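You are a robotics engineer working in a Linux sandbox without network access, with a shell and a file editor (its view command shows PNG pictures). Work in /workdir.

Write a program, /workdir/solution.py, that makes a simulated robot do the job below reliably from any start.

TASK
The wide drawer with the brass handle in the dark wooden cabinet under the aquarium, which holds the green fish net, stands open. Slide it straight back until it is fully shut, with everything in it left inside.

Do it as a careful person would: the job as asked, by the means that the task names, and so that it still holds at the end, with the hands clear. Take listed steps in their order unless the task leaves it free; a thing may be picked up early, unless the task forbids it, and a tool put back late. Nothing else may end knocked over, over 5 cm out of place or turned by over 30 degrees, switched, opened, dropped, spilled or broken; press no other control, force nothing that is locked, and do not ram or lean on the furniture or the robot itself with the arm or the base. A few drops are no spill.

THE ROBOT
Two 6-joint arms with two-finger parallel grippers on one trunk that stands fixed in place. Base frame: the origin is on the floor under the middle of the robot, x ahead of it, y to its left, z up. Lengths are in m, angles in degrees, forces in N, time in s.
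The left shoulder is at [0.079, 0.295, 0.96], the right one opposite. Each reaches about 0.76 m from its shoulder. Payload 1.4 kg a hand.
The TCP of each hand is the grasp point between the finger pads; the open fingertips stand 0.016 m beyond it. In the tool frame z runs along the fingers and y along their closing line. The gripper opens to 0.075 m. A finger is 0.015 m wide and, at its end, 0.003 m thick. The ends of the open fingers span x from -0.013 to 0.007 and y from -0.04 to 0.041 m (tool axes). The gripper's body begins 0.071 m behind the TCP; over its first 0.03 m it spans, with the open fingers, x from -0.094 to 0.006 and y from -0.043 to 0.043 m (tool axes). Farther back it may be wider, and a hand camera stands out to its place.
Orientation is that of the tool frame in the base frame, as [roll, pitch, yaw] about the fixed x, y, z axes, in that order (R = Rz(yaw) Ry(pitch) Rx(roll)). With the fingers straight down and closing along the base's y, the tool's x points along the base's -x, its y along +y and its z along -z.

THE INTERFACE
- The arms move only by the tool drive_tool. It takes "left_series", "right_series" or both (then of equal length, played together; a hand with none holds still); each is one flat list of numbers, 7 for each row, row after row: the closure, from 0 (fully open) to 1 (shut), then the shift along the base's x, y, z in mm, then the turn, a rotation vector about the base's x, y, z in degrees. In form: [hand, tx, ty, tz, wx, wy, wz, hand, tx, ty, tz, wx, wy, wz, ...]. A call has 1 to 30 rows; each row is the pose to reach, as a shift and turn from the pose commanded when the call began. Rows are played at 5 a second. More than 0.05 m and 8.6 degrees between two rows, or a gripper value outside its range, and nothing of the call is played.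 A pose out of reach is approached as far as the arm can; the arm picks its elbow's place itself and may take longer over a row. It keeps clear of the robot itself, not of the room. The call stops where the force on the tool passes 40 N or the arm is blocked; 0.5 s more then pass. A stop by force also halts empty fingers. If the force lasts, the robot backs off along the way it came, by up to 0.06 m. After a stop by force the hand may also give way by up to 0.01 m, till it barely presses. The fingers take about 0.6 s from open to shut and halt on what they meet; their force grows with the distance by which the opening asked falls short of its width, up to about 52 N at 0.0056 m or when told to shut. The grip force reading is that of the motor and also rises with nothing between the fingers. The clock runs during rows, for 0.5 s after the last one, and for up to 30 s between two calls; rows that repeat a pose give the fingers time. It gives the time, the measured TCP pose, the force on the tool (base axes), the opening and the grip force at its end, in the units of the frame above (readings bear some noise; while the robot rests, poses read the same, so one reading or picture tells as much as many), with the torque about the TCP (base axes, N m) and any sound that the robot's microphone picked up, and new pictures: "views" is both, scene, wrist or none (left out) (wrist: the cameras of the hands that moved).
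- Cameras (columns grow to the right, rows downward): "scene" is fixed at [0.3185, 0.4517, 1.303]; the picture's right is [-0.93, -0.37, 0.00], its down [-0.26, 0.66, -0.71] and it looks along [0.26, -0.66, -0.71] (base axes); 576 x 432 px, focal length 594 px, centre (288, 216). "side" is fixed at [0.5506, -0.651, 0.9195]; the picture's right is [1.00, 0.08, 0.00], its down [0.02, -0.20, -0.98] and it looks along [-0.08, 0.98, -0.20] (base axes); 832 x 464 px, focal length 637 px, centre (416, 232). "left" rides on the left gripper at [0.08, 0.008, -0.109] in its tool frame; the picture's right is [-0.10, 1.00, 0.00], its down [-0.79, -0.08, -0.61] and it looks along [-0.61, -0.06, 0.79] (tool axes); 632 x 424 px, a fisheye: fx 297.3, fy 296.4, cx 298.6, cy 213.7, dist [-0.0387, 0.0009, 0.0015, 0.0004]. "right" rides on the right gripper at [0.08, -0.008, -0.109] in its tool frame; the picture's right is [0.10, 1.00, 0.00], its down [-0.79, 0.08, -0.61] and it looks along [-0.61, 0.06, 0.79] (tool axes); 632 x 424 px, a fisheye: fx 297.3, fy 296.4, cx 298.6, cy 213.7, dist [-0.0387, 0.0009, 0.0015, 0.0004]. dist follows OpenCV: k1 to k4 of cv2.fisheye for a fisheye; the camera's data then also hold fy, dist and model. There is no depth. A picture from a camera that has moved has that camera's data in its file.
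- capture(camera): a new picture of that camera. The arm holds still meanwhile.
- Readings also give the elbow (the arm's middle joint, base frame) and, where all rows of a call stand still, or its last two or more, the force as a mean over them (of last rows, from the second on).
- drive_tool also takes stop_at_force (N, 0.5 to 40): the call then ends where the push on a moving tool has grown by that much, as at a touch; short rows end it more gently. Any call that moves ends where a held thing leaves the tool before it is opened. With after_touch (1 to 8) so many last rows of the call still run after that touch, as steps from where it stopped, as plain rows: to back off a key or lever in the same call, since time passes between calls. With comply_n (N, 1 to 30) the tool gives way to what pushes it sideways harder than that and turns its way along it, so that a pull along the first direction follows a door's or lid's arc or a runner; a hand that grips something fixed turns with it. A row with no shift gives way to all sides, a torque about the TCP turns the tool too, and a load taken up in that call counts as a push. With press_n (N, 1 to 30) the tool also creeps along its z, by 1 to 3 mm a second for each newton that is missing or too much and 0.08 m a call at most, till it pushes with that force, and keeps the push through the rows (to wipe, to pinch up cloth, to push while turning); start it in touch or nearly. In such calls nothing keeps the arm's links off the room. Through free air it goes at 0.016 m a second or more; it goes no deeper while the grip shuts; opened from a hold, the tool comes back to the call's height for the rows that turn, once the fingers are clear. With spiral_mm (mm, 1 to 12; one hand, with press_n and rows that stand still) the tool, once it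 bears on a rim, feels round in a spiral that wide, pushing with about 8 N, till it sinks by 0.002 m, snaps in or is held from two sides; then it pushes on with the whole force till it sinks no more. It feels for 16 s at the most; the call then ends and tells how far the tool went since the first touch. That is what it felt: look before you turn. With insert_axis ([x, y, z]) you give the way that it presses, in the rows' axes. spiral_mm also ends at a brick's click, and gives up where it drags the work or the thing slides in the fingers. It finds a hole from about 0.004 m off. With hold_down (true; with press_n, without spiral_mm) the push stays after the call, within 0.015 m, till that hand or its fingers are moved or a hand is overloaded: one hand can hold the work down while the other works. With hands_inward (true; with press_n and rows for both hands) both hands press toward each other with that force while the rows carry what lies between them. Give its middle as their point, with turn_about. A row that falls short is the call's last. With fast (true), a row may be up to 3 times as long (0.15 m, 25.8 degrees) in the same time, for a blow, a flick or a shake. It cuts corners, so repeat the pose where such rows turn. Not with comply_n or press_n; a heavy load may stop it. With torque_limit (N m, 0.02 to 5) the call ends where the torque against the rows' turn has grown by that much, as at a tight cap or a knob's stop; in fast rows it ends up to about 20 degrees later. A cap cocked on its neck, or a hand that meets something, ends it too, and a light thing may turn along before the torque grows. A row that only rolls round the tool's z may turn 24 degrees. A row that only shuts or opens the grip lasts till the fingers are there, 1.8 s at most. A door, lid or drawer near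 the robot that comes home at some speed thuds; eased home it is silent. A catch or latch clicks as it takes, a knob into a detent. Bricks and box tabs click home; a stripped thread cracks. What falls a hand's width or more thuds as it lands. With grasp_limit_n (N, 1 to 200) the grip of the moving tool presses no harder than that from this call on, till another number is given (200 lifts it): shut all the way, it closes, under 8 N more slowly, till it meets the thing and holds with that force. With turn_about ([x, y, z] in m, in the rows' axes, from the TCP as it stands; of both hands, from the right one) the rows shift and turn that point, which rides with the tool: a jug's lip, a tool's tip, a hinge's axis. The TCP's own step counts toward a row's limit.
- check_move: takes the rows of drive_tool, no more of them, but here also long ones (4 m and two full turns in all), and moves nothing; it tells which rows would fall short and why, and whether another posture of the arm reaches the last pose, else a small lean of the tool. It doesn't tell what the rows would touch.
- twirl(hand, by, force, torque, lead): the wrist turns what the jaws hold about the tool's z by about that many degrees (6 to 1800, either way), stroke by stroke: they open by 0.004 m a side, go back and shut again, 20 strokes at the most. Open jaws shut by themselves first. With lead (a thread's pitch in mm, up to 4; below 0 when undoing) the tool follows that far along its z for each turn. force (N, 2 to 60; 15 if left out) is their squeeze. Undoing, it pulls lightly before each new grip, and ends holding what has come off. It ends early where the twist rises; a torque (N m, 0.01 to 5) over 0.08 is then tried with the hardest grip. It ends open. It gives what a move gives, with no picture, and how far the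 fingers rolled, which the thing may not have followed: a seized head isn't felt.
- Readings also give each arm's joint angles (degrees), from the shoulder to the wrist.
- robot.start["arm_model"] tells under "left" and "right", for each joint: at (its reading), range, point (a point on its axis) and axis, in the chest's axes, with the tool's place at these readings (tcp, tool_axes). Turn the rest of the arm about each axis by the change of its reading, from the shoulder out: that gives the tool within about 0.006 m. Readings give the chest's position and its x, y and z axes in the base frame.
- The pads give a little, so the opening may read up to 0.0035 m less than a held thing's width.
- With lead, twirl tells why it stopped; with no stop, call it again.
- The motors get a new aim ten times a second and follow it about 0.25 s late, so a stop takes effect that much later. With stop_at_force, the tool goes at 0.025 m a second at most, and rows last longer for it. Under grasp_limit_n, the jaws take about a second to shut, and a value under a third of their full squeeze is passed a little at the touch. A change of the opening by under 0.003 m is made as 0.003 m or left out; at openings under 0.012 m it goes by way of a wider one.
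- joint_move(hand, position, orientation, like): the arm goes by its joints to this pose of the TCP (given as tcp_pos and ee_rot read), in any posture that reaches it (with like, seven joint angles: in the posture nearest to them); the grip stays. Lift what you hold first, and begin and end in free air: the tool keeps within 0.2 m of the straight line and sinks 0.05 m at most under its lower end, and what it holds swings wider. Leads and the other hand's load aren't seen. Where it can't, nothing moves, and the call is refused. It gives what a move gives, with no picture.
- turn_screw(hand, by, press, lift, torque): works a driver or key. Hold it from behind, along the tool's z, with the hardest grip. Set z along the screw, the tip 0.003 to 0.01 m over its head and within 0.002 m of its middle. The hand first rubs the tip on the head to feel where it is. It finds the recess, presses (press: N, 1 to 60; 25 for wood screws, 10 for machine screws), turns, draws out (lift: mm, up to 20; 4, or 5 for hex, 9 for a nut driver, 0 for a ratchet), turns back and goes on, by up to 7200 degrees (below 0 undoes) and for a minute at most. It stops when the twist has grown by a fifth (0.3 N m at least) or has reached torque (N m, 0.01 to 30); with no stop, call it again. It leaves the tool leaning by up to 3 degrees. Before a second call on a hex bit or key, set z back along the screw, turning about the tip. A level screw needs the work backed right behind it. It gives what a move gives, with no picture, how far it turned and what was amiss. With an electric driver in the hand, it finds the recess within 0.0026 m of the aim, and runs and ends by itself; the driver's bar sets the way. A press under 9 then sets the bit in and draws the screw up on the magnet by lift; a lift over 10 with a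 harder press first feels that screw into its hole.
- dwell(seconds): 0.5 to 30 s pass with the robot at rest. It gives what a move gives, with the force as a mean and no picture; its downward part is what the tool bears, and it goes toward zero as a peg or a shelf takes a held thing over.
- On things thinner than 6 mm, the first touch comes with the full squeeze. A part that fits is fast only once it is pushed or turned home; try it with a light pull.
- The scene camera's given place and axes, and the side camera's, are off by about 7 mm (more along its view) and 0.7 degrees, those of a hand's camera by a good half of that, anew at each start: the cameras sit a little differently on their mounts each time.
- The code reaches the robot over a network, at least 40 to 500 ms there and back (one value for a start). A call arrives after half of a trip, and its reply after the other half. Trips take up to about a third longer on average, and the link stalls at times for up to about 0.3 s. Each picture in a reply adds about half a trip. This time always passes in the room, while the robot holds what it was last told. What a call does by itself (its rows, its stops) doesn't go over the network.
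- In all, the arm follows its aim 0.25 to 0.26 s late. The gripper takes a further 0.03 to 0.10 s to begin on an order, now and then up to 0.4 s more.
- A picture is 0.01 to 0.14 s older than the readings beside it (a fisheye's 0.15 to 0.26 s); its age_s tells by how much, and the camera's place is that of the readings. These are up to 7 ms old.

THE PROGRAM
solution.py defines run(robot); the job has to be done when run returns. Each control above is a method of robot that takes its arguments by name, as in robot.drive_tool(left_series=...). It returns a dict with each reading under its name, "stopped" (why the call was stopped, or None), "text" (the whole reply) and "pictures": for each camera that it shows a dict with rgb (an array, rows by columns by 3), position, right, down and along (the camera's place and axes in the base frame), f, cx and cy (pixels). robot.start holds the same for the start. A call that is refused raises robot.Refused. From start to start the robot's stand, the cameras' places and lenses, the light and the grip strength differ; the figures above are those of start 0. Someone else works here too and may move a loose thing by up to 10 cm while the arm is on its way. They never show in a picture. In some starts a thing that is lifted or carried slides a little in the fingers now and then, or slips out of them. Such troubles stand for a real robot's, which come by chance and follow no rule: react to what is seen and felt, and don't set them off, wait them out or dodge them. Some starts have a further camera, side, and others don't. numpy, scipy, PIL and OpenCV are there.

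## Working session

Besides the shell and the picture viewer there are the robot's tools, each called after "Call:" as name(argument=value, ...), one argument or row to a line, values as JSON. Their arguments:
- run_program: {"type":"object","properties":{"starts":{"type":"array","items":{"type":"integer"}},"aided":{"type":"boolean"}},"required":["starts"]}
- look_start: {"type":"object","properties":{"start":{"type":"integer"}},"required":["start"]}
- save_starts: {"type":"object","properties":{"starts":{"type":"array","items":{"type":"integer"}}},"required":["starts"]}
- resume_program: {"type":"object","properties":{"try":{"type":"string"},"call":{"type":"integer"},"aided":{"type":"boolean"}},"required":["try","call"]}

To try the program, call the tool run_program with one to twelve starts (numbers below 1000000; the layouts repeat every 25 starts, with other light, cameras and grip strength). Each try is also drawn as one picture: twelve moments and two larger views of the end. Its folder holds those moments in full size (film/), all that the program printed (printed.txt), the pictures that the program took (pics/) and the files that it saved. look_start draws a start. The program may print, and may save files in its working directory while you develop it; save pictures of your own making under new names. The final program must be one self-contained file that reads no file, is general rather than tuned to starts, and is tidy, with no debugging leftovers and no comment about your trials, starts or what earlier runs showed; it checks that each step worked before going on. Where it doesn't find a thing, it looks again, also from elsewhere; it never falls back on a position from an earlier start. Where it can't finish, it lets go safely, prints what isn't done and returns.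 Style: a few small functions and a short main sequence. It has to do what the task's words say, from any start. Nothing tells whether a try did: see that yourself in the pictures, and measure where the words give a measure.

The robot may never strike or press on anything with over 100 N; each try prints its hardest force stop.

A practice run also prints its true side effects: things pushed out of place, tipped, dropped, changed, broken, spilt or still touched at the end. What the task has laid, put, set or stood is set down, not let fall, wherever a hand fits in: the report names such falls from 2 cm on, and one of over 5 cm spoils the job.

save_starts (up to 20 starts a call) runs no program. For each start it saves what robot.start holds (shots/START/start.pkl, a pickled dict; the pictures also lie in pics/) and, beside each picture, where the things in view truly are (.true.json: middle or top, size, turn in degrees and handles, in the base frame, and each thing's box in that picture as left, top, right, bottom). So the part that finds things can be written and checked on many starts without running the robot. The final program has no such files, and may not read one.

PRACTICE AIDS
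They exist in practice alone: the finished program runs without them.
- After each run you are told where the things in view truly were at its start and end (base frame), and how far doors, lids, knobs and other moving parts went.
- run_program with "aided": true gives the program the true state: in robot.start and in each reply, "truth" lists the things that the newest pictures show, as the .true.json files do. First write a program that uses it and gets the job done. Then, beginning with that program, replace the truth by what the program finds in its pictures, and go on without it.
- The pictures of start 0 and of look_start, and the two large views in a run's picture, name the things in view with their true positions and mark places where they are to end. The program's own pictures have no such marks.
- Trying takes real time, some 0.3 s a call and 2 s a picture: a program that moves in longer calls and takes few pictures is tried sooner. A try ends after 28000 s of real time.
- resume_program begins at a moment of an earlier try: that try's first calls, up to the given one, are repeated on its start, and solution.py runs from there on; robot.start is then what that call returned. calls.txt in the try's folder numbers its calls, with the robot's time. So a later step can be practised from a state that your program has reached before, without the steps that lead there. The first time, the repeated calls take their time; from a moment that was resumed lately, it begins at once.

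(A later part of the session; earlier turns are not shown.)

```bash
cd /workdir; cat > solution.py <<'E'
import numpy as np, json
from scipy.spatial.transform import Rotation as Rot

def tilt(a, yaw=0):
    return Rot.from_euler('z', yaw, degrees=True)*Rot.from_euler('y', -a, degrees=True)*Rot.from_matrix(np.diag([-1.,1,-1]))

def rows(st, hand, pos, rot, grip, step=0.025, n=None):
    p=np.array(st[hand+'_tcp_pos']); r=Rot.from_euler('xyz', st[hand+'_ee_rot'], degrees=True)
    d=(np.array(pos)-p)*1000; w=(rot*r.inv()).as_rotvec(degrees=True)
    k=n or int(max(np.linalg.norm(d)/1000/step, np.linalg.norm(w)/6))+1
    return [float(v) for i in range(1,k+1) for v in (grip,*(d*i/k),*(w*i/k))]

def show(st,h):
    tr=[t['now'] for t in st.get('truth',[]) if t['name']=='cabinet drawer']
    print(st['time_s'],st[h+'_tcp_pos'],st[h+'_ee_rot'],'F',st[h+'_wrist_force'],tr,st['stopped'],[ (k,v) for k,v in st.items() if 'sound' in k or 'hear' in k or 'micro' in k])

def look(robot,st,a,z):
    L=rows(st,'left',[0.39,0.15,z],tilt(a),1,n=12); R=rows(st,'right',[0.39,-0.15,z],tilt(a),1,n=12)
    st=robot.drive_tool(left_series=L,right_series=R,views='wrist'); show(st,'left')
    return st

def run(robot):
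    st=robot.start
    H=[t for t in st['truth'] if t['name']=='cabinet drawer']
    h=np.array(H[0]['handles'][0])
    st=look(robot,st,30,0.84)
    st=look(robot,st,45,0.80)
    p=h+[-0.06,0.12,0.01]
    st=robot.drive_tool(left_series=rows(st,'left',p,tilt(63),1),views='wrist'); show(st,'left')
    for F in (8,15,22,30,30):
        q=np.array(st['left_tcp_pos']); q[0]+=0.25
        r=Rot.from_euler('xyz', st['left_ee_rot'], degrees=True)
        q[0]=min(q[0],h[0]+0.21)
        st=robot.drive_tool(left_series=rows(st,'left',[q[0],p[1],p[2]],tilt(68),1,step=0.01),stop_at_force=F,views='wrist'); print('F',F); show(st,'left')
    print(st['text'])
    robot.capture(camera='side')
    st=robot.drive_tool(left_series=[1,-20,0,0,0,0,0,1,-40,0,0,0,0,0,1,-80,0,0,0,0,0,1,-120,0,0,0,0,0]); show(st,'left')
    st=look(robot,st,45,0.80)
    st=look(robot,st,30,0.84)
E
```

```text
(no output)
```

Call:
run_program(
  starts=[1,2,3,4,5,8,10,14,16,18],
  aided=true,
)

```text
start 1: the program ran to its end; ended at 39 s after 12 calls; force stops 0; side effects: none; picture: runs/005_start1/film.png
truly, at the start (base frame, m): cabinet drawer middle [0.623, -0.004, 0.619], slid to 0.15 (shut 0.0, open 0.25); brass bail handle middle [0.496, 0.0, 0.682], turned to -0.0 degrees (shut 0.0, open 80.0); new filter cartridge middle [0.66, 0.205, 0.585], turned -90.0 degrees; fish net middle [0.69, -0.094, 0.587], turned -90.0 degrees; new filter cartridge middle [0.66, 0.27, 0.585], turned -90.0 degrees
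truly, at the end (base frame, m): cabinet drawer middle [0.773, -0.004, 0.619], slid to -0.0 (shut 0.0, open 0.25); brass bail handle middle [0.646, 0.0, 0.682], turned to -0.0 degrees (shut 0.0, open 80.0)
truly, parts that move: cabinet drawer slides from 0 (shut) to 250 (open) mm: 150 at the start, -0 to 150 on the way, -0 at the end; brass bail handle turns from 0 (shut) to 80 (open) degrees: -0 at the start, -0 to -0 on the way, -0 at the end; left cabinet door turns from 0 (shut) to 105 (open) degrees: 0 at the start, 0 to 0 on the way, 0 at the end; right cabinet door turns from 0 (shut) to 105 (open) degrees: 0 at the start, 0 to 0 on the way, 0 at the end
71] [179.8, 62.7, 179.8] F [-1.3, 0.4, 3.6] [0.15] None []
F 8
13.6 [0.4897, 0.1196, 0.688] [179.4, 64.4, 179.7] F [1.0, -0.9, -0.5] [0.1495] stopped in row 7 (left hand): the force on the tool changed by as much as was asked; the commanded pose now lies on the row's line, as far along as the tool got []
F 15
17.4 [0.5263, 0.1195, 0.6736] [176.7, 61.3, 176.4] F [0.7, -0.6, -1.5] [0.1082] stopped in row 7 (left hand): the force on the tool changed by as much as was asked; the commanded pose now lies on the row's line, as far along as the tool got []
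F 22
24.1 [0.6401, 0.1211, 0.671] [176.1, 62.6, 176.3] F [2.2, -2.5, -1.1] [-0.0] stopped in row 14 (left hand): the force on the tool changed by as much as was asked; the commanded pose now lies on the row's line, as far along as the tool got [('heard', 'thud')]
F 30
26.4 [0.6418, 0.1208, 0.6682] [174.1, 60.5, 175.3] F [1.1, -0.5, -1.0] [-0.0] stopped in row 3 (left hand): the force on the tool changed by as much as was asked; the commanded pose now lies on the row's line, as far along as the tool got []
F 30
28.4 [0.6421, 0.1215, 0.6663] [173.9, 60.6, 176.6] F [4.1, -2.1, -2.3] [-0.0] stopped in row 2 (left hand): the force on the tool changed by as much as was asked; the commanded pose now lies on the row's line, as far along as the tool got []
time_s: 28.4
left_tcp_pos: [0.6421, 0.1215, 0.6663]
left_ee_rot: [173.9, 60.6, 176.6]
left_wrist_force: [4.1, -2.1, -2.3]
left_ft_torque: [0.01, 0.01, 0.06]
left_finger_gap: 0.0
left_finger_force: 44.8
left_joint angles: [22.4, 76.3, 0.0, 79.1, -33.5, 112.5, 10.0]
left_elbow: [0.316, 0.195, 1.0229]
right_tcp_pos: [0.3916, -0.149, 0.8066]
right_ee_rot: [179.5, 46.1, 179.3]
right_wrist_force: [1.0, 1.4, -0.1]
right_ft_torque: [0.0, 0.03, -0.01]
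right_finger_gap: 0.0
right_finger_force: 39.5
right_joint angles: [31.8, 15.4, 0.0, 142.9, -19.7, 112.3, 23.8]
right_elbow: [0.1369, -0.2519, 1.215]
left joints allow a turn about the tool's z of: [130.0, -110.0]
chest position: [-0.0001, -0.0001, 0.96]
chest axes: [[1.0, 0.0, 0.0], [0.0, 1.0, 0.0], [0.0, 0.0, 1.0]]
stopped in row 2 (left hand): the force on the tool changed by as much as was asked; the commanded pose now lies on the row's line, as far along as the tool got
31.3 [0.5196, 0.125, 0.6609] [173.0, 59.5, 174.9] F [2.8, -0.9, -4.9] [-0.0] None []
34.7 [0.3932, 0.1482, 0.8039] [-179.9, 45.8, -179.7] F [3.3, -0.4, -2.9] [-0.0] None []
38.5 [0.3883, 0.148, 0.8413] [-179.8, 30.2, -179.8] F [-2.4, 0.5, -1.7] [-0.0] None []

start 2: the program ran to its end; ended at 36 s after 12 calls; force stops 0; side effects: none; picture: runs/005_start2/film.png
truly, at the start (base frame, m): cabinet drawer middle [0.673, -0.004, 0.619], slid to 0.15 (shut 0.0, open 0.25); brass bail handle middle [0.546, 0.0, 0.682], turned to -0.0 degrees (shut 0.0, open 80.0); algae scrubber middle [0.63, 0.019, 0.584], turned -90.0 degrees; new filter cartridge middle [0.71, 0.205, 0.585], turned -90.0 degrees; fish net middle [0.74, -0.094, 0.587], turned -90.0 degrees; new filter cartridge middle [0.71, 0.27, 0.585], turned -90.0 degrees
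truly, at the end (base frame, m): cabinet drawer middle [0.823, -0.004, 0.619], slid to -0.0 (shut 0.0, open 0.25); brass bail handle middle [0.696, 0.0, 0.682], turned to -0.0 degrees (shut 0.0, open 80.0)
truly, parts that move: cabinet drawer slides from 0 (shut) to 250 (open) mm: 150 at the start, -0 to 150 on the way, -0 at the end; brass bail handle turns from 0 (shut) to 80 (open) degrees: -0 at the start, -0 to -0 on the way, -0 at the end; left cabinet door turns from 0 (shut) to 105 (open) degrees: 0 at the start, 0 to 0 on the way, 0 at the end; right cabinet door turns from 0 (shut) to 105 (open) degrees: 0 at the start, 0 to 0 on the way, 0 at the end
7] [179.1, 62.7, 179.1] F [-2.0, -0.1, 4.7] [0.15] None []
F 8
13.5 [0.5485, 0.1183, 0.6876] [179.5, 64.7, 179.4] F [0.4, -0.5, -0.7] [0.1493] stopped in row 8 (left hand): the force on the tool changed by as much as was asked; the commanded pose now lies on the row's line, as far along as the tool got []
F 15
15.4 [0.5511, 0.1184, 0.6868] [178.7, 64.4, 178.7] F [0.2, -1.5, -0.5] [0.1452] stopped in row 2 (left hand): the force on the tool changed by as much as was asked; the commanded pose now lies on the row's line, as far along as the tool got []
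F 22
22.9 [0.6971, 0.1167, 0.6834] [178.7, 65.5, 178.5] F [-4.1, 1.3, 1.6] [-0.0] stopped in row 17 (left hand): the force on the tool changed by as much as was asked; the commanded pose now lies on the row's line, as far along as the tool got [('heard', 'thud')]
F 30
24.6 [0.6963, 0.115, 0.6812] [177.0, 63.5, 176.9] F [1.2, -0.7, 0.9] [-0.0] stopped in row 2 (left hand): the force on the tool changed by as much as was asked; the commanded pose now lies on the row's line, as far along as the tool got []
F 30
26.4 [0.6945, 0.1148, 0.6766] [175.0, 61.6, 175.0] F [3.3, -1.8, -1.0] [-0.0] stopped in row 2 (left hand): the force on the tool changed by as much as was asked; the commanded pose now lies on the row's line, as far along as the tool got []
time_s: 26.4
left_tcp_pos: [0.6945, 0.1148, 0.6766]
left_ee_rot: [175.0, 61.6, 175.0]
left_wrist_force: [3.3, -1.8, -1.0]
left_ft_torque: [0.08, 0.11, 0.04]
left_finger_gap: 0.0
left_finger_force: 40.0
left_joint angles: [20.4, 83.7, 0.0, 59.0, -22.7, 108.4, 7.6]
left_elbow: [0.3249, 0.202, 0.9891]
right_tcp_pos: [0.3915, -0.1472, 0.8045]
right_ee_rot: [178.9, 46.2, 179.0]
right_wrist_force: [0.8, 0.1, -0.3]
right_ft_torque: [-0.02, -0.02, -0.02]
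right_finger_gap: 0.0
right_finger_force: 39.2
right_joint angles: [32.0, 15.9, 0.0, 143.1, -20.6, 112.1, 24.0]
right_elbow: [0.138, -0.2511, 1.214]
left joints allow a turn about the tool's z of: [120.0, -110.0]
chest position: [0.0001, -0.0001, 0.9598]
chest axes: [[1.0, 0.0, 0.0], [0.0, 1.0, 0.0], [0.0, 0.0, 1.0]]
stopped in row 2 (left hand): the force on the tool changed by as much as was asked; the commanded pose now lies on the row's line, as far along as the tool got
28.8 [0.5722, 0.1161, 0.6719] [175.3, 61.8, 175.0] F [5.7, -1.3, -5.3] [-0.0] None []
32.2 [0.3989, 0.1496, 0.8082] [-179.1, 46.3, -178.7] F [4.7, -2.7, -3.3] [-0.0] None []
35.8 [0.3857, 0.149, 0.84] [179.7, 29.7, 179.4] F [-1.3, 0.0, -0.6] [-0.0] None []

start 3: the program ran to its end; ended at 31 s after 12 calls; force stops 1, the hardest at 40 N; side effects: none; picture: runs/005_start3/film.png
truly, at the start (base frame, m): cabinet drawer middle [0.673, 0.046, 0.619], slid to 0.15 (shut 0.0, open 0.25); brass bail handle middle [0.546, 0.05, 0.682], turned to -0.0 degrees (shut 0.0, open 80.0); algae scrubber middle [0.63, 0.069, 0.584], turned -90.0 degrees; new filter cartridge middle [0.71, 0.255, 0.585], turned -90.0 degrees; new filter cartridge middle [0.71, 0.32, 0.585], turned -90.0 degrees
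truly, at the end (base frame, m): cabinet drawer middle [0.823, 0.046, 0.619], slid to -0.0 (shut 0.0, open 0.25); brass bail handle middle [0.696, 0.05, 0.682], turned to -0.0 degrees (shut 0.0, open 80.0)
truly, parts that move: cabinet drawer slides from 0 (shut) to 250 (open) mm: 150 at the start, -0 to 150 on the way, -0 at the end; brass bail handle turns from 0 (shut) to 80 (open) degrees: -0 at the start, -0 to -0 on the way, -0 at the end; left cabinet door turns from 0 (shut) to 105 (open) degrees: 0 at the start, 0 to 0 on the way, 0 at the end; right cabinet door turns from 0 (shut) to 105 (open) degrees: 0 at the start, 0 to 0 on the way, 0 at the end
-1.7, 3.0] [0.15] None []
F 8
11.8 [0.5445, 0.167, 0.6867] [179.0, 64.4, 179.2] F [0.8, -1.2, 0.1] [0.1493] stopped in row 8 (left hand): the force on the tool changed by as much as was asked; the commanded pose now lies on the row's line, as far along as the tool got []
F 15
13.2 [0.5476, 0.1659, 0.6864] [178.6, 64.1, 178.7] F [0.2, -1.2, -1.2] [0.1464] stopped in row 2 (left hand): the force on the tool changed by as much as was asked; the commanded pose now lies on the row's line, as far along as the tool got []
F 22
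20.4 [0.6939, 0.1678, 0.6819] [178.3, 65.2, 178.8] F [1.6, -2.2, 0.4] [-0.0] stopped in row 17 (left hand): the force on the tool changed by as much as was asked; the commanded pose now lies on the row's line, as far along as the tool got [('heard', 'thud')]
F 30
21.7 [0.6953, 0.1651, 0.6814] [177.2, 63.2, 177.8] F [2.9, -2.9, -1.0] [-0.0] stopped in row 2 (left hand): the force on the tool passed its limit at 40 N (the readings are from after the stop); the commanded pose is now the measured one []
F 30
23.1 [0.6917, 0.1645, 0.6729] [174.9, 60.4, 175.8] F [3.5, -1.6, -1.3] [-0.0] stopped in row 2 (left hand): the force on the tool changed by as much as was asked; the commanded pose now lies on the row's line, as far along as the tool got []
time_s: 23.1
left_tcp_pos: [0.6917, 0.1645, 0.6729]
left_ee_rot: [174.9, 60.4, 175.8]
left_wrist_force: [3.5, -1.6, -1.3]
left_ft_torque: [0.04, 0.08, -0.01]
left_finger_gap: 0.0
left_finger_force: 0.1
left_joint angles: [15.5, 80.6, 0.0, 66.3, -26.3, 104.9, 5.8]
left_elbow: [0.3299, 0.2251, 1.003]
right_tcp_pos: [0.3902, -0.1482, 0.8049]
right_ee_rot: [178.9, 45.6, 179.0]
right_wrist_force: [0.6, 0.2, 0.0]
right_ft_torque: [-0.03, 0.04, 0.0]
right_finger_gap: 0.0
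right_finger_force: 33.3
right_joint angles: [31.7, 15.6, 0.0, 143.0, -19.6, 111.7, 24.1]
right_elbow: [0.1371, -0.2521, 1.214]
left joints allow a turn about the tool's z of: [120.0, -110.0]
chest position: [0.0001, 0.0002, 0.96]
chest axes: [[1.0, 0.0, 0.0], [0.0, 1.0, 0.0], [0.0, 0.0, 1.0]]
stops so far: 1, the hardest at 40 N
stopped in row 2 (left hand): the force on the tool changed by as much as was asked; the commanded pose now lies on the row's line, as far along as the tool got
24.6 [0.5742, 0.1676, 0.6699] [175.2, 60.7, 175.7] F [4.5, -0.5, -6.7] [-0.0] None []
27.6 [0.3948, 0.1484, 0.8073] [-179.3, 46.1, -179.3] F [3.9, -0.5, -3.4] [-0.0] None []
30.7 [0.3868, 0.1494, 0.8394] [179.4, 30.1, 179.6] F [-1.7, 0.2, -0.7] [-0.0] None []

start 4: the program ran to its end; ended at 36 s after 12 calls; force stops 0; side effects: none; picture: runs/005_start4/film.png
truly, at the start (base frame, m): cabinet drawer middle [0.623, -0.004, 0.619], slid to 0.15 (shut 0.0, open 0.25); brass bail handle middle [0.496, 0.0, 0.682], turned to -0.0 degrees (shut 0.0, open 80.0); algae scrubber middle [0.58, 0.019, 0.584], turned -90.0 degrees; fish net middle [0.69, -0.094, 0.587], turned -90.0 degrees; new filter cartridge middle [0.66, 0.205, 0.585], turned -90.0 degrees; new filter cartridge middle [0.66, 0.27, 0.585], turned -90.0 degrees
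truly, at the end (base frame, m): cabinet drawer middle [0.773, -0.004, 0.619], slid to -0.0 (shut 0.0, open 0.25); brass bail handle middle [0.646, 0.0, 0.682], turned to -0.0 degrees (shut 0.0, open 80.0)
truly, parts that move: cabinet drawer slides from 0 (shut) to 250 (open) mm: 150 at the start, -0 to 150 on the way, -0 at the end; brass bail handle turns from 0 (shut) to 80 (open) degrees: -0 at the start, -0 to -0 on the way, -0 at the end; left cabinet door turns from 0 (shut) to 105 (open) degrees: 0 at the start, 0 to 0 on the way, 0 at the end; right cabinet door turns from 0 (shut) to 105 (open) degrees: 0 at the start, 0 to 0 on the way, 0 at the end
, 0.6837] [179.0, 62.5, 179.1] F [-1.0, 0.4, 3.5] [0.15] None []
F 8
12.7 [0.4901, 0.1182, 0.6876] [179.5, 64.1, 179.6] F [0.2, -0.5, -1.4] [0.1497] stopped in row 7 (left hand): the force on the tool changed by as much as was asked; the commanded pose now lies on the row's line, as far along as the tool got []
F 15
14.5 [0.4906, 0.1198, 0.6805] [177.0, 62.1, 176.6] F [0.6, -0.8, -0.6] [0.1449] stopped in row 3 (left hand): the force on the tool changed by as much as was asked; the commanded pose now lies on the row's line, as far along as the tool got []
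F 22
22.4 [0.6425, 0.1212, 0.6756] [176.4, 63.9, 177.0] F [3.7, -1.5, -3.0] [-0.0] stopped in row 18 (left hand): the force on the tool changed by as much as was asked; the commanded pose now lies on the row's line, as far along as the tool got [('heard', 'thud')]
F 30
24.5 [0.6424, 0.12, 0.6713] [174.1, 61.2, 175.6] F [-0.3, -0.2, 0.6] [-0.0] stopped in row 3 (left hand): the force on the tool changed by as much as was asked; the commanded pose now lies on the row's line, as far along as the tool got []
F 30
26.3 [0.6423, 0.1204, 0.6698] [173.5, 61.6, 176.0] F [0.2, -0.6, -1.4] [-0.0] stopped in row 2 (left hand): the force on the tool changed by as much as was asked; the commanded pose now lies on the row's line, as far along as the tool got []
time_s: 26.3
left_tcp_pos: [0.6423, 0.1204, 0.6698]
left_ee_rot: [173.5, 61.6, 176.0]
left_wrist_force: [0.2, -0.6, -1.4]
left_ft_torque: [0.04, 0.0, 0.11]
left_finger_gap: 0.0
left_finger_force: 42.0
left_joint angles: [22.5, 76.0, 0.0, 79.8, -35.0, 112.6, 9.4]
left_elbow: [0.3151, 0.194, 1.0239]
right_tcp_pos: [0.3929, -0.1497, 0.8048]
right_ee_rot: [179.9, 45.9, 179.9]
right_wrist_force: [0.1, 0.9, -0.1]
right_ft_torque: [0.04, 0.0, -0.05]
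right_finger_gap: 0.0
right_finger_force: 37.7
right_joint angles: [31.6, 15.9, 0.0, 142.7, -20.0, 112.0, 23.2]
right_elbow: [0.139, -0.2521, 1.214]
left joints allow a turn about the tool's z of: [130.0, -110.0]
chest position: [-0.0001, 0.0, 0.9601]
chest axes: [[1.0, 0.0, 0.0], [0.0, 1.0, 0.0], [0.0, 0.0, 1.0]]
stopped in row 2 (left hand): the force on the tool changed by as much as was asked; the commanded pose now lies on the row's line, as far along as the tool got
28.4 [0.52, 0.1217, 0.6624] [172.6, 60.4, 174.3] F [4.4, -0.6, -6.6] [-0.0] None []
31.7 [0.3948, 0.1505, 0.8059] [-179.5, 46.2, -179.2] F [1.6, -0.9, -1.9] [-0.0] None []
35.3 [0.387, 0.1491, 0.8408] [-180.0, 30.0, 179.9] F [-2.6, 1.7, 0.1] [-0.0] None []

start 5: the program ran to its end; ended at 32 s after 12 calls; force stops 0; side effects: none; picture: runs/005_start5/film.png
truly, at the start (base frame, m): cabinet drawer middle [0.673, -0.004, 0.619], slid to 0.15 (shut 0.0, open 0.25); brass bail handle middle [0.546, 0.0, 0.682], turned to -0.0 degrees (shut 0.0, open 80.0); algae scrubber middle [0.63, 0.019, 0.584], turned -90.0 degrees; new filter cartridge middle [0.71, 0.205, 0.585], turned -90.0 degrees
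truly, at the end (base frame, m): cabinet drawer middle [0.823, -0.004, 0.619], slid to -0.0 (shut 0.0, open 0.25); brass bail handle middle [0.696, 0.0, 0.682], turned to -0.0 degrees (shut 0.0, open 80.0)
truly, parts that move: cabinet drawer slides from 0 (shut) to 250 (open) mm: 150 at the start, -0 to 150 on the way, -0 at the end; brass bail handle turns from 0 (shut) to 80 (open) degrees: -0 at the start, -0 to -0 on the way, -0 at the end; left cabinet door turns from 0 (shut) to 105 (open) degrees: 0 at the start, 0 to 0 on the way, 0 at the end; right cabinet door turns from 0 (shut) to 105 (open) degrees: 0 at the start, 0 to 0 on the way, 0 at the end
.6869] [179.4, 62.3, 179.7] F [-2.3, 0.9, 4.8] [0.15] None []
F 8
11.8 [0.545, 0.1186, 0.6894] [179.2, 64.4, 179.2] F [0.9, -0.2, -1.4] [0.1495] stopped in row 8 (left hand): the force on the tool changed by as much as was asked; the commanded pose now lies on the row's line, as far along as the tool got []
F 15
13.3 [0.5451, 0.1187, 0.6829] [177.5, 62.8, 177.3] F [3.1, -1.6, -2.9] [0.145] stopped in row 2 (left hand): the force on the tool changed by as much as was asked; the commanded pose now lies on the row's line, as far along as the tool got []
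F 22
20.9 [0.6938, 0.1137, 0.6728] [179.2, 64.0, 178.3] F [7.2, -2.7, -3.8] [-0.0] stopped in row 18 (left hand): the force on the tool changed by as much as was asked; the commanded pose now lies on the row's line, as far along as the tool got [('heard', 'thud')]
F 30
22.5 [0.6933, 0.1126, 0.6687] [176.4, 61.3, 175.8] F [2.3, -2.0, -1.6] [-0.0] stopped in row 3 (left hand): the force on the tool changed by as much as was asked; the commanded pose now lies on the row's line, as far along as the tool got []
F 30
24.1 [0.6907, 0.1125, 0.6594] [174.6, 58.5, 174.2] F [1.1, -1.3, -0.4] [-0.0] stopped in row 3 (left hand): the force on the tool changed by as much as was asked; the commanded pose now lies on the row's line, as far along as the tool got []
time_s: 24.1
left_tcp_pos: [0.6907, 0.1125, 0.6594]
left_ee_rot: [174.6, 58.5, 174.2]
left_wrist_force: [1.1, -1.3, -0.4]
left_ft_torque: [0.05, 0.1, 0.0]
left_finger_gap: 0.0
left_finger_force: 45.5
left_joint angles: [20.5, 86.3, 0.0, 54.7, -17.9, 107.9, 8.0]
left_elbow: [0.3259, 0.201, 0.977]
right_tcp_pos: [0.394, -0.1476, 0.8063]
right_ee_rot: [179.1, 45.9, 179.0]
right_wrist_force: [0.0, -0.5, -0.5]
right_ft_torque: [0.0, 0.0, 0.0]
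right_finger_gap: 0.0
right_finger_force: 45.0
right_joint angles: [31.7, 15.9, 0.0, 142.2, -19.5, 112.0, 23.9]
right_elbow: [0.1379, -0.2519, 1.2139]
left joints allow a turn about the tool's z of: [120.0, -110.0]
chest position: [0.0002, -0.0003, 0.9602]
chest axes: [[1.0, 0.0, 0.0], [0.0, 1.0, 0.0], [0.0, 0.0, 1.0]]
stopped in row 3 (left hand): the force on the tool changed by as much as was asked; the commanded pose now lies on the row's line, as far along as the tool got
25.8 [0.5736, 0.1138, 0.6608] [174.8, 59.1, 174.2] F [4.9, -1.9, -6.6] [-0.0] None []
28.8 [0.3948, 0.1496, 0.8053] [-179.3, 46.4, -179.0] F [2.1, -1.2, -2.5] [-0.0] None []
31.9 [0.3871, 0.1487, 0.8396] [179.7, 30.0, 179.6] F [-1.2, 0.9, -1.2] [-0.0] None []

start 8: the program ran to its end; ended at 36 s after 12 calls; force stops 1, the hardest at 40 N; side effects: none; picture: runs/005_start8/film.png
truly, at the start (base frame, m): cabinet drawer middle [0.673, -0.004, 0.619], slid to 0.15 (shut 0.0, open 0.25); brass bail handle middle [0.546, 0.0, 0.682], turned to -0.0 degrees (shut 0.0, open 80.0); algae scrubber middle [0.63, 0.019, 0.584], turned -90.0 degrees; fish net middle [0.74, -0.094, 0.587], turned -90.0 degrees; new filter cartridge middle [0.71, 0.205, 0.585], turned -90.0 degrees; new filter cartridge middle [0.71, 0.27, 0.585], turned -90.0 degrees
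truly, at the end (base frame, m): cabinet drawer middle [0.823, -0.004, 0.619], slid to -0.0 (shut 0.0, open 0.25); brass bail handle middle [0.696, 0.0, 0.682], turned to -0.0 degrees (shut 0.0, open 80.0)
truly, parts that move: cabinet drawer slides from 0 (shut) to 250 (open) mm: 150 at the start, -0 to 150 on the way, -0 at the end; brass bail handle turns from 0 (shut) to 80 (open) degrees: -0 at the start, -0 to -0 on the way, -0 at the end; left cabinet door turns from 0 (shut) to 105 (open) degrees: 0 at the start, 0 to 0 on the way, 0 at the end; feeding flap turns from 0 (shut) to 100 (open) degrees: -0 at the start, -0 to -0 on the way, -0 at the end; right cabinet door turns from 0 (shut) to 105 (open) degrees: 0 at the start, 0 to 0 on the way, 0 at the end
.5, 5.5] [0.15] None []
F 8
13.3 [0.5495, 0.1189, 0.6886] [179.6, 64.8, 179.6] F [0.6, -0.5, 0.3] [0.1497] stopped in row 8 (left hand): the force on the tool changed by as much as was asked; the commanded pose now lies on the row's line, as far along as the tool got []
F 15
15.0 [0.5512, 0.1182, 0.6877] [178.8, 64.4, 178.8] F [-0.7, 0.3, 2.0] [0.1478] stopped in row 2 (left hand): the force on the tool changed by as much as was asked; the commanded pose now lies on the row's line, as far along as the tool got []
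F 22
22.6 [0.6984, 0.1166, 0.6799] [177.8, 64.6, 178.1] F [-4.5, 1.0, 1.9] [-0.0] stopped in row 18 (left hand): the force on the tool changed by as much as was asked; the commanded pose now lies on the row's line, as far along as the tool got [('heard', 'thud')]
F 30
24.6 [0.6984, 0.1156, 0.6758] [173.8, 61.9, 174.7] F [-4.8, 2.5, 2.1] [-0.0] stopped in row 3 (left hand): the force on the tool passed its limit at 40 N (the readings are from after the stop); the commanded pose is now the measured one []
F 30
26.4 [0.6968, 0.1145, 0.6727] [172.1, 60.6, 173.2] F [2.2, -2.1, -1.6] [-0.0] stopped in row 2 (left hand): the force on the tool changed by as much as was asked; the commanded pose now lies on the row's line, as far along as the tool got []
time_s: 26.4
left_tcp_pos: [0.6968, 0.1145, 0.6727]
left_ee_rot: [172.1, 60.6, 173.2]
left_wrist_force: [2.2, -2.1, -1.6]
left_ft_torque: [0.04, 0.11, 0.07]
left_finger_gap: 0.0
left_finger_force: 0.1
left_joint angles: [20.7, 85.4, 0.0, 55.1, -19.3, 110.0, 7.2]
left_elbow: [0.3251, 0.2001, 0.9809]
right_tcp_pos: [0.3904, -0.1485, 0.805]
right_ee_rot: [179.5, 46.2, 179.7]
right_wrist_force: [-0.3, 0.6, 0.2]
right_ft_torque: [0.02, 0.02, -0.01]
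right_finger_gap: 0.0
right_finger_force: 43.4
right_joint angles: [32.0, 15.6, 0.0, 143.3, -20.6, 112.2, 23.5]
right_elbow: [0.1371, -0.252, 1.2141]
left joints allow a turn about the tool's z of: [120.0, -110.0]
chest position: [0.0002, -0.0001, 0.9599]
chest axes: [[1.0, 0.0, 0.0], [0.0, 1.0, 0.0], [0.0, 0.0, 1.0]]
stops so far: 1, the hardest at 40 N
stopped in row 2 (left hand): the force on the tool changed by as much as was asked; the commanded pose now lies on the row's line, as far along as the tool got
28.7 [0.5788, 0.1175, 0.6686] [172.7, 60.4, 173.1] F [4.2, -2.0, -5.0] [-0.0] None []
32.0 [0.392, 0.1481, 0.8057] [-180.0, 45.9, -179.4] F [1.0, -0.7, -4.3] [-0.0] None []
35.5 [0.3865, 0.1496, 0.8395] [179.8, 30.1, 179.7] F [-2.7, 0.8, -1.5] [-0.0] None []

start 10: the program ran to its end; ended at 36 s after 12 calls; force stops 0; side effects: none; picture: runs/005_start10/film.png
truly, at the start (base frame, m): cabinet drawer middle [0.623, -0.004, 0.619], slid to 0.15 (shut 0.0, open 0.25); brass bail handle middle [0.496, 0.0, 0.682], turned to -0.0 degrees (shut 0.0, open 80.0); algae scrubber middle [0.58, 0.019, 0.584], turned -90.0 degrees; new filter cartridge middle [0.66, 0.205, 0.585], turned -90.0 degrees; new filter cartridge middle [0.66, 0.27, 0.585], turned -90.0 degrees; fish net middle [0.69, -0.094, 0.587], turned -90.0 degrees
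truly, at the end (base frame, m): cabinet drawer middle [0.773, -0.004, 0.619], slid to -0.0 (shut 0.0, open 0.25); brass bail handle middle [0.646, 0.0, 0.682], turned to -0.0 degrees (shut 0.0, open 80.0)
truly, parts that move: cabinet drawer slides from 0 (shut) to 250 (open) mm: 150 at the start, -0 to 150 on the way, -0 at the end; brass bail handle turns from 0 (shut) to 80 (open) degrees: -0 at the start, -0 to -0 on the way, -0 at the end; left cabinet door turns from 0 (shut) to 105 (open) degrees: 0 at the start, 0 to 0 on the way, 0 at the end; right cabinet door turns from 0 (shut) to 105 (open) degrees: 0 at the start, 0 to 0 on the way, 0 at the end
] [-179.6, 62.7, -179.8] F [-0.2, 0.6, 3.8] [0.15] None []
F 8
12.7 [0.4926, 0.1182, 0.686] [179.6, 64.2, 179.7] F [-0.7, -1.4, -0.2] [0.1495] stopped in row 8 (left hand): the force on the tool changed by as much as was asked; the commanded pose now lies on the row's line, as far along as the tool got []
F 15
15.4 [0.5125, 0.118, 0.6765] [177.1, 61.8, 176.7] F [1.2, -0.8, -0.4] [0.1264] stopped in row 5 (left hand): the force on the tool changed by as much as was asked; the commanded pose now lies on the row's line, as far along as the tool got []
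F 22
22.5 [0.6423, 0.1196, 0.673] [176.3, 63.0, 176.4] F [2.6, -1.1, -1.0] [-0.0] stopped in row 16 (left hand): the force on the tool changed by as much as was asked; the commanded pose now lies on the row's line, as far along as the tool got [('heard', 'thud')]
F 30
24.8 [0.6441, 0.1187, 0.6644] [172.6, 59.1, 173.6] F [2.1, -2.1, -0.3] [-0.0] stopped in row 4 (left hand): the force on the tool changed by as much as was asked; the commanded pose now lies on the row's line, as far along as the tool got []
F 30
26.7 [0.6447, 0.1177, 0.6629] [173.1, 59.8, 174.1] F [-0.4, -1.2, 0.5] [-0.0] stopped in row 3 (left hand): the force on the tool changed by as much as was asked; the commanded pose now lies on the row's line, as far along as the tool got []
time_s: 26.7
left_tcp_pos: [0.6447, 0.1177, 0.6629]
left_ee_rot: [173.1, 59.8, 174.1]
left_wrist_force: [-0.4, -1.2, 0.5]
left_ft_torque: [-0.01, 0.02, 0.1]
left_finger_gap: 0.0
left_finger_force: 43.6
left_joint angles: [22.3, 77.2, 0.0, 77.1, -32.1, 110.9, 8.7]
left_elbow: [0.3171, 0.1948, 1.018]
right_tcp_pos: [0.3933, -0.1497, 0.8067]
right_ee_rot: [179.3, 45.9, 179.2]
right_wrist_force: [0.9, 0.2, 0.0]
right_ft_torque: [0.01, 0.01, -0.01]
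right_finger_gap: 0.0
right_finger_force: 44.1
right_joint angles: [31.5, 15.5, 0.0, 142.6, -19.5, 111.9, 23.6]
right_elbow: [0.137, -0.2529, 1.2139]
left joints allow a turn about the tool's z of: [120.0, -110.0]
chest position: [-0.0, 0.0001, 0.9601]
chest axes: [[1.0, 0.0, 0.0], [0.0, 1.0, 0.0], [0.0, 0.0, 1.0]]
stopped in row 3 (left hand): the force on the tool changed by as much as was asked; the commanded pose now lies on the row's line, as far along as the tool got
28.9 [0.5224, 0.1212, 0.6551] [172.3, 58.7, 172.6] F [4.1, -0.7, -7.2] [-0.0] None []
32.0 [0.3954, 0.1477, 0.8058] [-179.9, 46.2, -179.0] F [3.9, -0.8, -3.9] [-0.0] None []
35.4 [0.3867, 0.1493, 0.8399] [-179.7, 30.0, 179.6] F [-1.4, 0.3, -1.8] [-0.0] None []

start 14: the program ran to its end; ended at 37 s after 12 calls; force stops 0; side effects: none; picture: runs/005_start14/film.png
truly, at the start (base frame, m): cabinet drawer middle [0.673, -0.004, 0.619], slid to 0.15 (shut 0.0, open 0.25); brass bail handle middle [0.546, 0.0, 0.682], turned to -0.0 degrees (shut 0.0, open 80.0); new filter cartridge middle [0.71, 0.205, 0.585], turned -90.0 degrees; new filter cartridge middle [0.71, 0.27, 0.585], turned -90.0 degrees; algae scrubber middle [0.63, 0.019, 0.584], turned -90.0 degrees
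truly, at the end (base frame, m): cabinet drawer middle [0.823, -0.004, 0.619], slid to -0.0 (shut 0.0, open 0.25); brass bail handle middle [0.696, 0.0, 0.682], turned to -0.0 degrees (shut 0.0, open 80.0)
truly, parts that move: cabinet drawer slides from 0 (shut) to 250 (open) mm: 150 at the start, -0 to 150 on the way, -0 at the end; brass bail handle turns from 0 (shut) to 80 (open) degrees: -0 at the start, -0 to -0 on the way, -0 at the end; left cabinet door turns from 0 (shut) to 105 (open) degrees: 0 at the start, 0 to 0 on the way, 0 at the end; right cabinet door turns from 0 (shut) to 105 (open) degrees: 0 at the start, 0 to 0 on the way, 0 at the end
.6863] [179.5, 62.5, 179.3] F [-3.1, -0.6, 5.2] [0.15] None []
F 8
13.6 [0.548, 0.1174, 0.6876] [179.1, 64.4, 179.3] F [0.4, -0.9, -0.6] [0.1492] stopped in row 8 (left hand): the force on the tool changed by as much as was asked; the commanded pose now lies on the row's line, as far along as the tool got []
F 15
15.8 [0.5514, 0.1168, 0.6779] [176.7, 61.9, 176.5] F [1.2, -1.1, -1.4] [0.1413] stopped in row 3 (left hand): the force on the tool changed by as much as was asked; the commanded pose now lies on the row's line, as far along as the tool got []
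F 22
23.4 [0.6968, 0.1157, 0.676] [177.6, 63.9, 177.5] F [2.5, -1.9, -1.7] [-0.0] stopped in row 17 (left hand): the force on the tool changed by as much as was asked; the commanded pose now lies on the row's line, as far along as the tool got [('heard', 'thud')]
F 30
25.3 [0.6961, 0.1156, 0.6715] [175.5, 61.8, 175.5] F [3.1, -1.5, -1.4] [-0.0] stopped in row 2 (left hand): the force on the tool changed by as much as was asked; the commanded pose now lies on the row's line, as far along as the tool got []
F 30
27.2 [0.6965, 0.1142, 0.6685] [173.8, 60.0, 173.9] F [2.7, -1.8, -1.3] [-0.0] stopped in row 2 (left hand): the force on the tool changed by as much as was asked; the commanded pose now lies on the row's line, as far along as the tool got []
time_s: 27.2
left_tcp_pos: [0.6965, 0.1142, 0.6685]
left_ee_rot: [173.8, 60.0, 173.9]
left_wrist_force: [2.7, -1.8, -1.3]
left_ft_torque: [0.1, 0.15, 0.01]
left_finger_gap: 0.0
left_finger_force: 39.1
left_joint angles: [20.4, 85.8, 0.0, 54.8, -18.9, 108.5, 7.5]
left_elbow: [0.3259, 0.2011, 0.9789]
right_tcp_pos: [0.3923, -0.1479, 0.8049]
right_ee_rot: [179.4, 45.6, 179.3]
right_wrist_force: [0.4, 0.4, 0.0]
right_ft_torque: [0.0, 0.01, -0.01]
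right_finger_gap: 0.0
right_finger_force: 39.3
right_joint angles: [31.8, 15.9, 0.0, 142.4, -19.3, 112.0, 23.9]
right_elbow: [0.1381, -0.251, 1.214]
left joints allow a turn about the tool's z of: [120.0, -110.0]
chest position: [-0.0, -0.0001, 0.9602]
chest axes: [[1.0, 0.0, 0.0], [0.0, 1.0, 0.0], [0.0, 0.0, 1.0]]
stopped in row 2 (left hand): the force on the tool changed by as much as was asked; the commanded pose now lies on the row's line, as far along as the tool got
29.6 [0.5769, 0.1186, 0.6645] [174.0, 60.1, 173.8] F [5.4, -1.0, -6.2] [-0.0] None []
32.9 [0.3958, 0.1477, 0.8064] [-179.5, 46.0, -179.1] F [1.4, 0.2, -4.1] [-0.0] None []
36.5 [0.3856, 0.149, 0.8389] [179.7, 30.1, 179.6] F [0.8, -0.9, -2.5] [-0.0] None []

start 16: the program ran to its end; ended at 32 s after 12 calls; force stops 0; side effects: none; picture: runs/005_start16/film.png
truly, at the start (base frame, m): cabinet drawer middle [0.623, -0.004, 0.619], slid to 0.15 (shut 0.0, open 0.25); brass bail handle middle [0.496, 0.0, 0.682], turned to -0.0 degrees (shut 0.0, open 80.0); algae scrubber middle [0.58, 0.019, 0.584], turned -90.0 degrees; fish net middle [0.69, -0.094, 0.587], turned -90.0 degrees; new filter cartridge middle [0.66, 0.205, 0.585], turned -90.0 degrees; new filter cartridge middle [0.66, 0.27, 0.585], turned -90.0 degrees
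truly, at the end (base frame, m): cabinet drawer middle [0.773, -0.004, 0.619], slid to -0.0 (shut 0.0, open 0.25); brass bail handle middle [0.646, 0.0, 0.682], turned to -0.0 degrees (shut 0.0, open 80.0)
truly, parts that move: cabinet drawer slides from 0 (shut) to 250 (open) mm: 150 at the start, -0 to 150 on the way, -0 at the end; brass bail handle turns from 0 (shut) to 80 (open) degrees: -0 at the start, -0 to -0 on the way, -0 at the end; left cabinet door turns from 0 (shut) to 105 (open) degrees: 0 at the start, 0 to 0 on the way, 0 at the end; right cabinet door turns from 0 (shut) to 105 (open) degrees: 0 at the start, 0 to 0 on the way, 0 at the end
, 0.6852] [179.9, 62.5, -179.9] F [-0.6, 1.6, 4.5] [0.15] None []
F 8
11.8 [0.499, 0.1183, 0.6862] [178.6, 64.6, 178.9] F [0.1, -0.1, -0.6] [0.1496] stopped in row 8 (left hand): the force on the tool changed by as much as was asked; the commanded pose now lies on the row's line, as far along as the tool got []
F 15
13.4 [0.5018, 0.1189, 0.6776] [176.0, 62.3, 176.2] F [-0.3, -0.6, -0.7] [0.1406] stopped in row 3 (left hand): the force on the tool changed by as much as was asked; the commanded pose now lies on the row's line, as far along as the tool got []
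F 22
20.7 [0.6477, 0.1189, 0.6781] [176.4, 64.1, 176.7] F [1.9, -1.3, -1.1] [-0.0] stopped in row 18 (left hand): the force on the tool changed by as much as was asked; the commanded pose now lies on the row's line, as far along as the tool got [('heard', 'thud')]
F 30
22.3 [0.6474, 0.1188, 0.6727] [174.4, 62.2, 174.7] F [2.7, -1.4, -1.9] [-0.0] stopped in row 3 (left hand): the force on the tool changed by as much as was asked; the commanded pose now lies on the row's line, as far along as the tool got []
F 30
23.9 [0.6478, 0.1184, 0.6688] [173.2, 60.5, 173.4] F [0.7, -1.4, 0.0] [-0.0] stopped in row 3 (left hand): the force on the tool changed by as much as was asked; the commanded pose now lies on the row's line, as far along as the tool got []
time_s: 23.9
left_tcp_pos: [0.6478, 0.1184, 0.6688]
left_ee_rot: [173.2, 60.5, 173.4]
left_wrist_force: [0.7, -1.4, 0.0]
left_ft_torque: [0.05, 0.11, 0.03]
left_finger_gap: 0.0
left_finger_force: 43.6
left_joint angles: [21.9, 76.6, 0.0, 77.7, -32.9, 110.0, 8.0]
left_elbow: [0.3168, 0.1971, 1.021]
right_tcp_pos: [0.3917, -0.1491, 0.8062]
right_ee_rot: [179.5, 45.9, 179.4]
right_wrist_force: [0.7, -0.1, 0.1]
right_ft_torque: [0.01, 0.01, -0.03]
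right_finger_gap: 0.0
right_finger_force: 43.4
right_joint angles: [31.8, 15.4, 0.0, 142.9, -19.6, 112.2, 23.7]
right_elbow: [0.137, -0.2531, 1.215]
left joints allow a turn about the tool's z of: [120.0, -110.0]
chest position: [-0.0, -0.0, 0.96]
chest axes: [[1.0, 0.0, 0.0], [0.0, 1.0, 0.0], [0.0, 0.0, 1.0]]
stopped in row 3 (left hand): the force on the tool changed by as much as was asked; the commanded pose now lies on the row's line, as far along as the tool got
25.4 [0.5267, 0.1208, 0.6641] [173.6, 60.3, 173.4] F [3.9, -1.0, -4.6] [-0.0] None []
28.4 [0.394, 0.1511, 0.8046] [179.7, 46.0, -179.4] F [1.5, 0.8, -3.9] [-0.0] None []
31.5 [0.3876, 0.1481, 0.8408] [-179.7, 30.0, 179.7] F [-2.0, 0.8, -1.5] [-0.0] None []

start 18: the program ran to its end; ended at 34 s after 12 calls; force stops 1, the hardest at 89 N; side effects: none; picture: runs/005_start18/film.png
truly, at the start (base frame, m): cabinet drawer middle [0.673, 0.046, 0.619], slid to 0.15 (shut 0.0, open 0.25); brass bail handle middle [0.546, 0.05, 0.682], turned to -0.0 degrees (shut 0.0, open 80.0); algae scrubber middle [0.63, 0.07, 0.584], turned -90.0 degrees; new filter cartridge middle [0.71, 0.255, 0.585], turned -90.0 degrees
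truly, at the end (base frame, m): cabinet drawer middle [0.823, 0.046, 0.619], slid to -0.0 (shut 0.0, open 0.25); brass bail handle middle [0.696, 0.05, 0.682], turned to -0.0 degrees (shut 0.0, open 80.0)
truly, parts that move: cabinet drawer slides from 0 (shut) to 250 (open) mm: 150 at the start, -0 to 150 on the way, -0 at the end; brass bail handle turns from 0 (shut) to 80 (open) degrees: -0 at the start, -0 to -0 on the way, -0 at the end; left cabinet door turns from 0 (shut) to 105 (open) degrees: 0 at the start, 0 to 0 on the way, 0 at the end; right cabinet door turns from 0 (shut) to 105 (open) degrees: 0 at the start, 0 to 0 on the way, 0 at the end
 [0.15] None []
F 8
12.1 [0.5416, 0.1695, 0.6878] [179.1, 64.0, 179.3] F [0.7, -0.2, -0.8] [0.1495] stopped in row 7 (left hand): the force on the tool changed by as much as was asked; the commanded pose now lies on the row's line, as far along as the tool got []
F 15
14.0 [0.5475, 0.1693, 0.6809] [177.8, 62.1, 178.0] F [1.2, -1.0, -0.9] [0.1409] stopped in row 3 (left hand): the force on the tool changed by as much as was asked; the commanded pose now lies on the row's line, as far along as the tool got []
F 22
21.4 [0.6905, 0.1692, 0.6758] [177.7, 63.0, 178.1] F [3.3, -1.3, -2.0] [-0.0] stopped in row 17 (left hand): the force on the tool changed by as much as was asked; the commanded pose now lies on the row's line, as far along as the tool got [('heard', 'thud')]
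F 30
23.8 [0.6926, 0.1676, 0.6742] [176.4, 59.8, 178.2] F [-5.1, 1.6, 0.2] [-0.0] stopped in row 3 (left hand): the force on the tool passed its limit at 89 N (the readings are from after the stop); the commanded pose is now the measured one []
F 30
25.2 [0.6927, 0.1687, 0.6744] [176.6, 59.7, 178.3] F [-3.5, 0.9, 1.7] [-0.0] stopped in row 2 (left hand): the force on the tool changed by as much as was asked; the commanded pose now lies on the row's line, as far along as the tool got []
time_s: 25.2
left_tcp_pos: [0.6927, 0.1687, 0.6744]
left_ee_rot: [176.6, 59.7, 178.3]
left_wrist_force: [-3.5, 0.9, 1.7]
left_ft_torque: [0.04, -0.07, -0.02]
left_finger_gap: 0.0
left_finger_force: 0.0
left_joint angles: [15.1, 80.2, 0.0, 66.1, -24.9, 104.9, 6.9]
left_elbow: [0.331, 0.2268, 1.005]
right_tcp_pos: [0.3923, -0.1501, 0.8053]
right_ee_rot: [179.3, 45.9, 179.3]
right_wrist_force: [0.2, 0.0, 0.3]
right_ft_torque: [-0.03, -0.02, -0.02]
right_finger_gap: 0.0
right_finger_force: 43.8
right_joint angles: [31.4, 15.6, 0.0, 143.0, -20.1, 111.8, 23.5]
right_elbow: [0.138, -0.2532, 1.2142]
left joints allow a turn about the tool's z of: [120.0, -110.0]
chest position: [-0.0001, 0.0, 0.9601]
chest axes: [[1.0, 0.0, 0.0001], [0.0, 1.0, 0.0], [-0.0001, 0.0, 1.0]]
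stops so far: 1, the hardest at 89 N
stopped in row 2 (left hand): the force on the tool changed by as much as was asked; the commanded pose now lies on the row's line, as far along as the tool got
27.1 [0.5695, 0.1715, 0.6644] [175.7, 58.1, 177.0] F [4.2, -1.5, -5.9] [-0.0] None []
30.2 [0.3939, 0.1465, 0.8068] [-179.4, 46.3, -179.3] F [5.0, -2.0, -4.9] [-0.0] None []
33.5 [0.3873, 0.1511, 0.8401] [179.4, 30.1, 179.8] F [-4.8, 2.7, -0.2] [-0.0] None []
```

```bash
cd /workdir; ls runs/005_start18/pics | tr '\n' ' '; python -c "
from PIL import Image
import glob
M=Image.new('RGB',(1664,928))
for i,s in enumerate((18,3,8,4)):
    f=sorted(glob.glob(f'runs/005_start{s}/pics/*side.png'))[-1]
    im=Image.open(f); M.paste(im,(i%2*832,i//2*464))
M.save('pics/a.png')"
```

```text
000_left.json 000_left.png 000_right.json 000_right.png 000_scene.json 000_scene.png 000_side.json 000_side.png 001_left.json 001_left.png 001_right.json 001_right.png 002_left.json 002_left.png 002_right.json 002_right.png 004_left.json 004_left.png 005_left.json 005_left.png 007_left.json 007_left.png 008_left.json 008_left.png 010_left.json 010_left.png 011_left.json 011_left.png 012_side.json 012_side.png 015_left.json 015_left.png 015_right.json 015_right.png 016_left.json 016_left.png 016_right.json 016_right.png 
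```

View /workdir/pics/a.png

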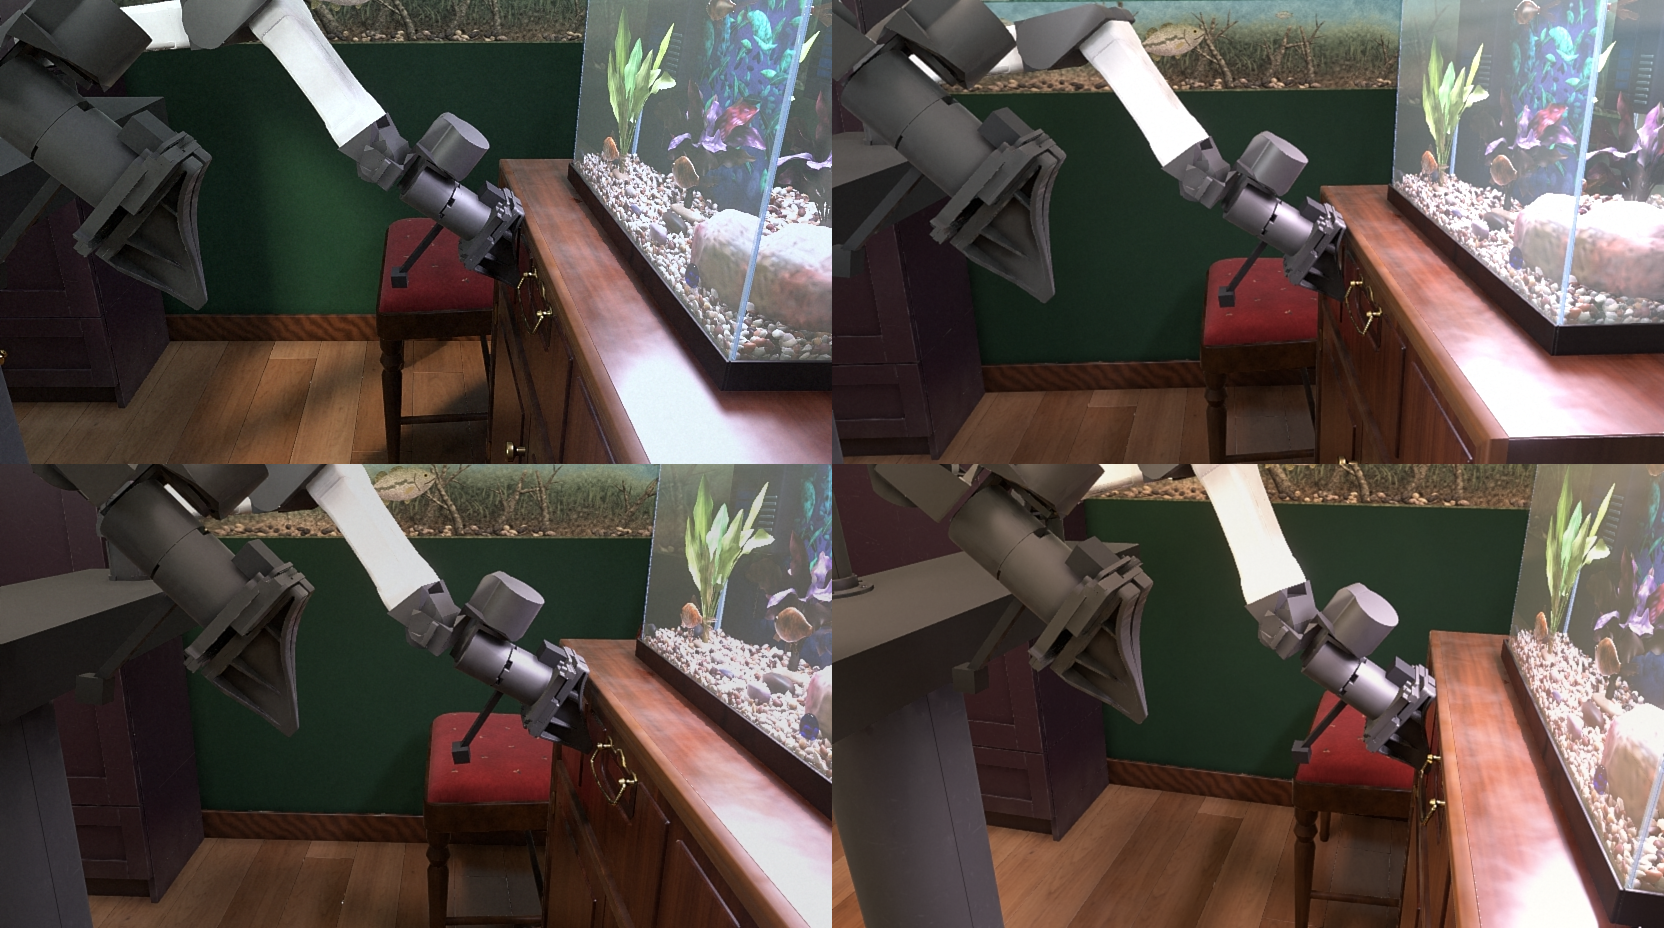

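```bash
cd /workdir; python - <<'E'
s=open('solution.py').read()
s=s[:s.index('def show')]+'''
def show(st,h):
    tr=[t['now'] for t in st.get('truth',[]) if t['name']=='cabinet drawer']
    print(st['time_s'],st[h+'_tcp_pos'],st[h+'_ee_rot'][1],st[h+'_wrist_force'],tr,(st['stopped'] or '')[-60:],st.get('heard',''))

def look(robot,st,a,z):
    L=rows(st,'left',[0.39,0.15,z],tilt(a),1,n=12); R=rows(st,'right',[0.39,-0.15,z],tilt(a),1,n=12)
    return robot.drive_tool(left_series=L,right_series=R)

def run(robot):
    st=robot.start
    H=[t for t in st['truth'] if t['name']=='cabinet drawer']
    h=np.array(H[0]['handles'][0])
    st=look(robot,st,45,0.80)
    p=h+[-0.06,0.12,0.0]
    st=robot.drive_tool(left_series=rows(st,'left',p,tilt(63),1)); show(st,'left')
    st=robot.drive_tool(left_series=rows(st,'left',[h[0]+0.125,p[1],p[2]],tilt(84),1,step=0.007)); show(st,'left')
    for i in range(22):
        st=robot.drive_tool(left_series=[1,1,0,0,0,0,0,1,2,0,0,0,0,0,1,3,0,0,0,0,0]); show(st,'left')
        if st['stopped'] or st['left_wrist_force'][0]<-25: break
    robot.capture(camera='side')
    st=robot.drive_tool(left_series=[1,-20,0,0,0,0,0,1,-40,0,0,0,0,0,1,-60,0,0,0,0,0]); show(st,'left')
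'''
open('solution.py','w').write(s)
E
```

```text
(no output)
```

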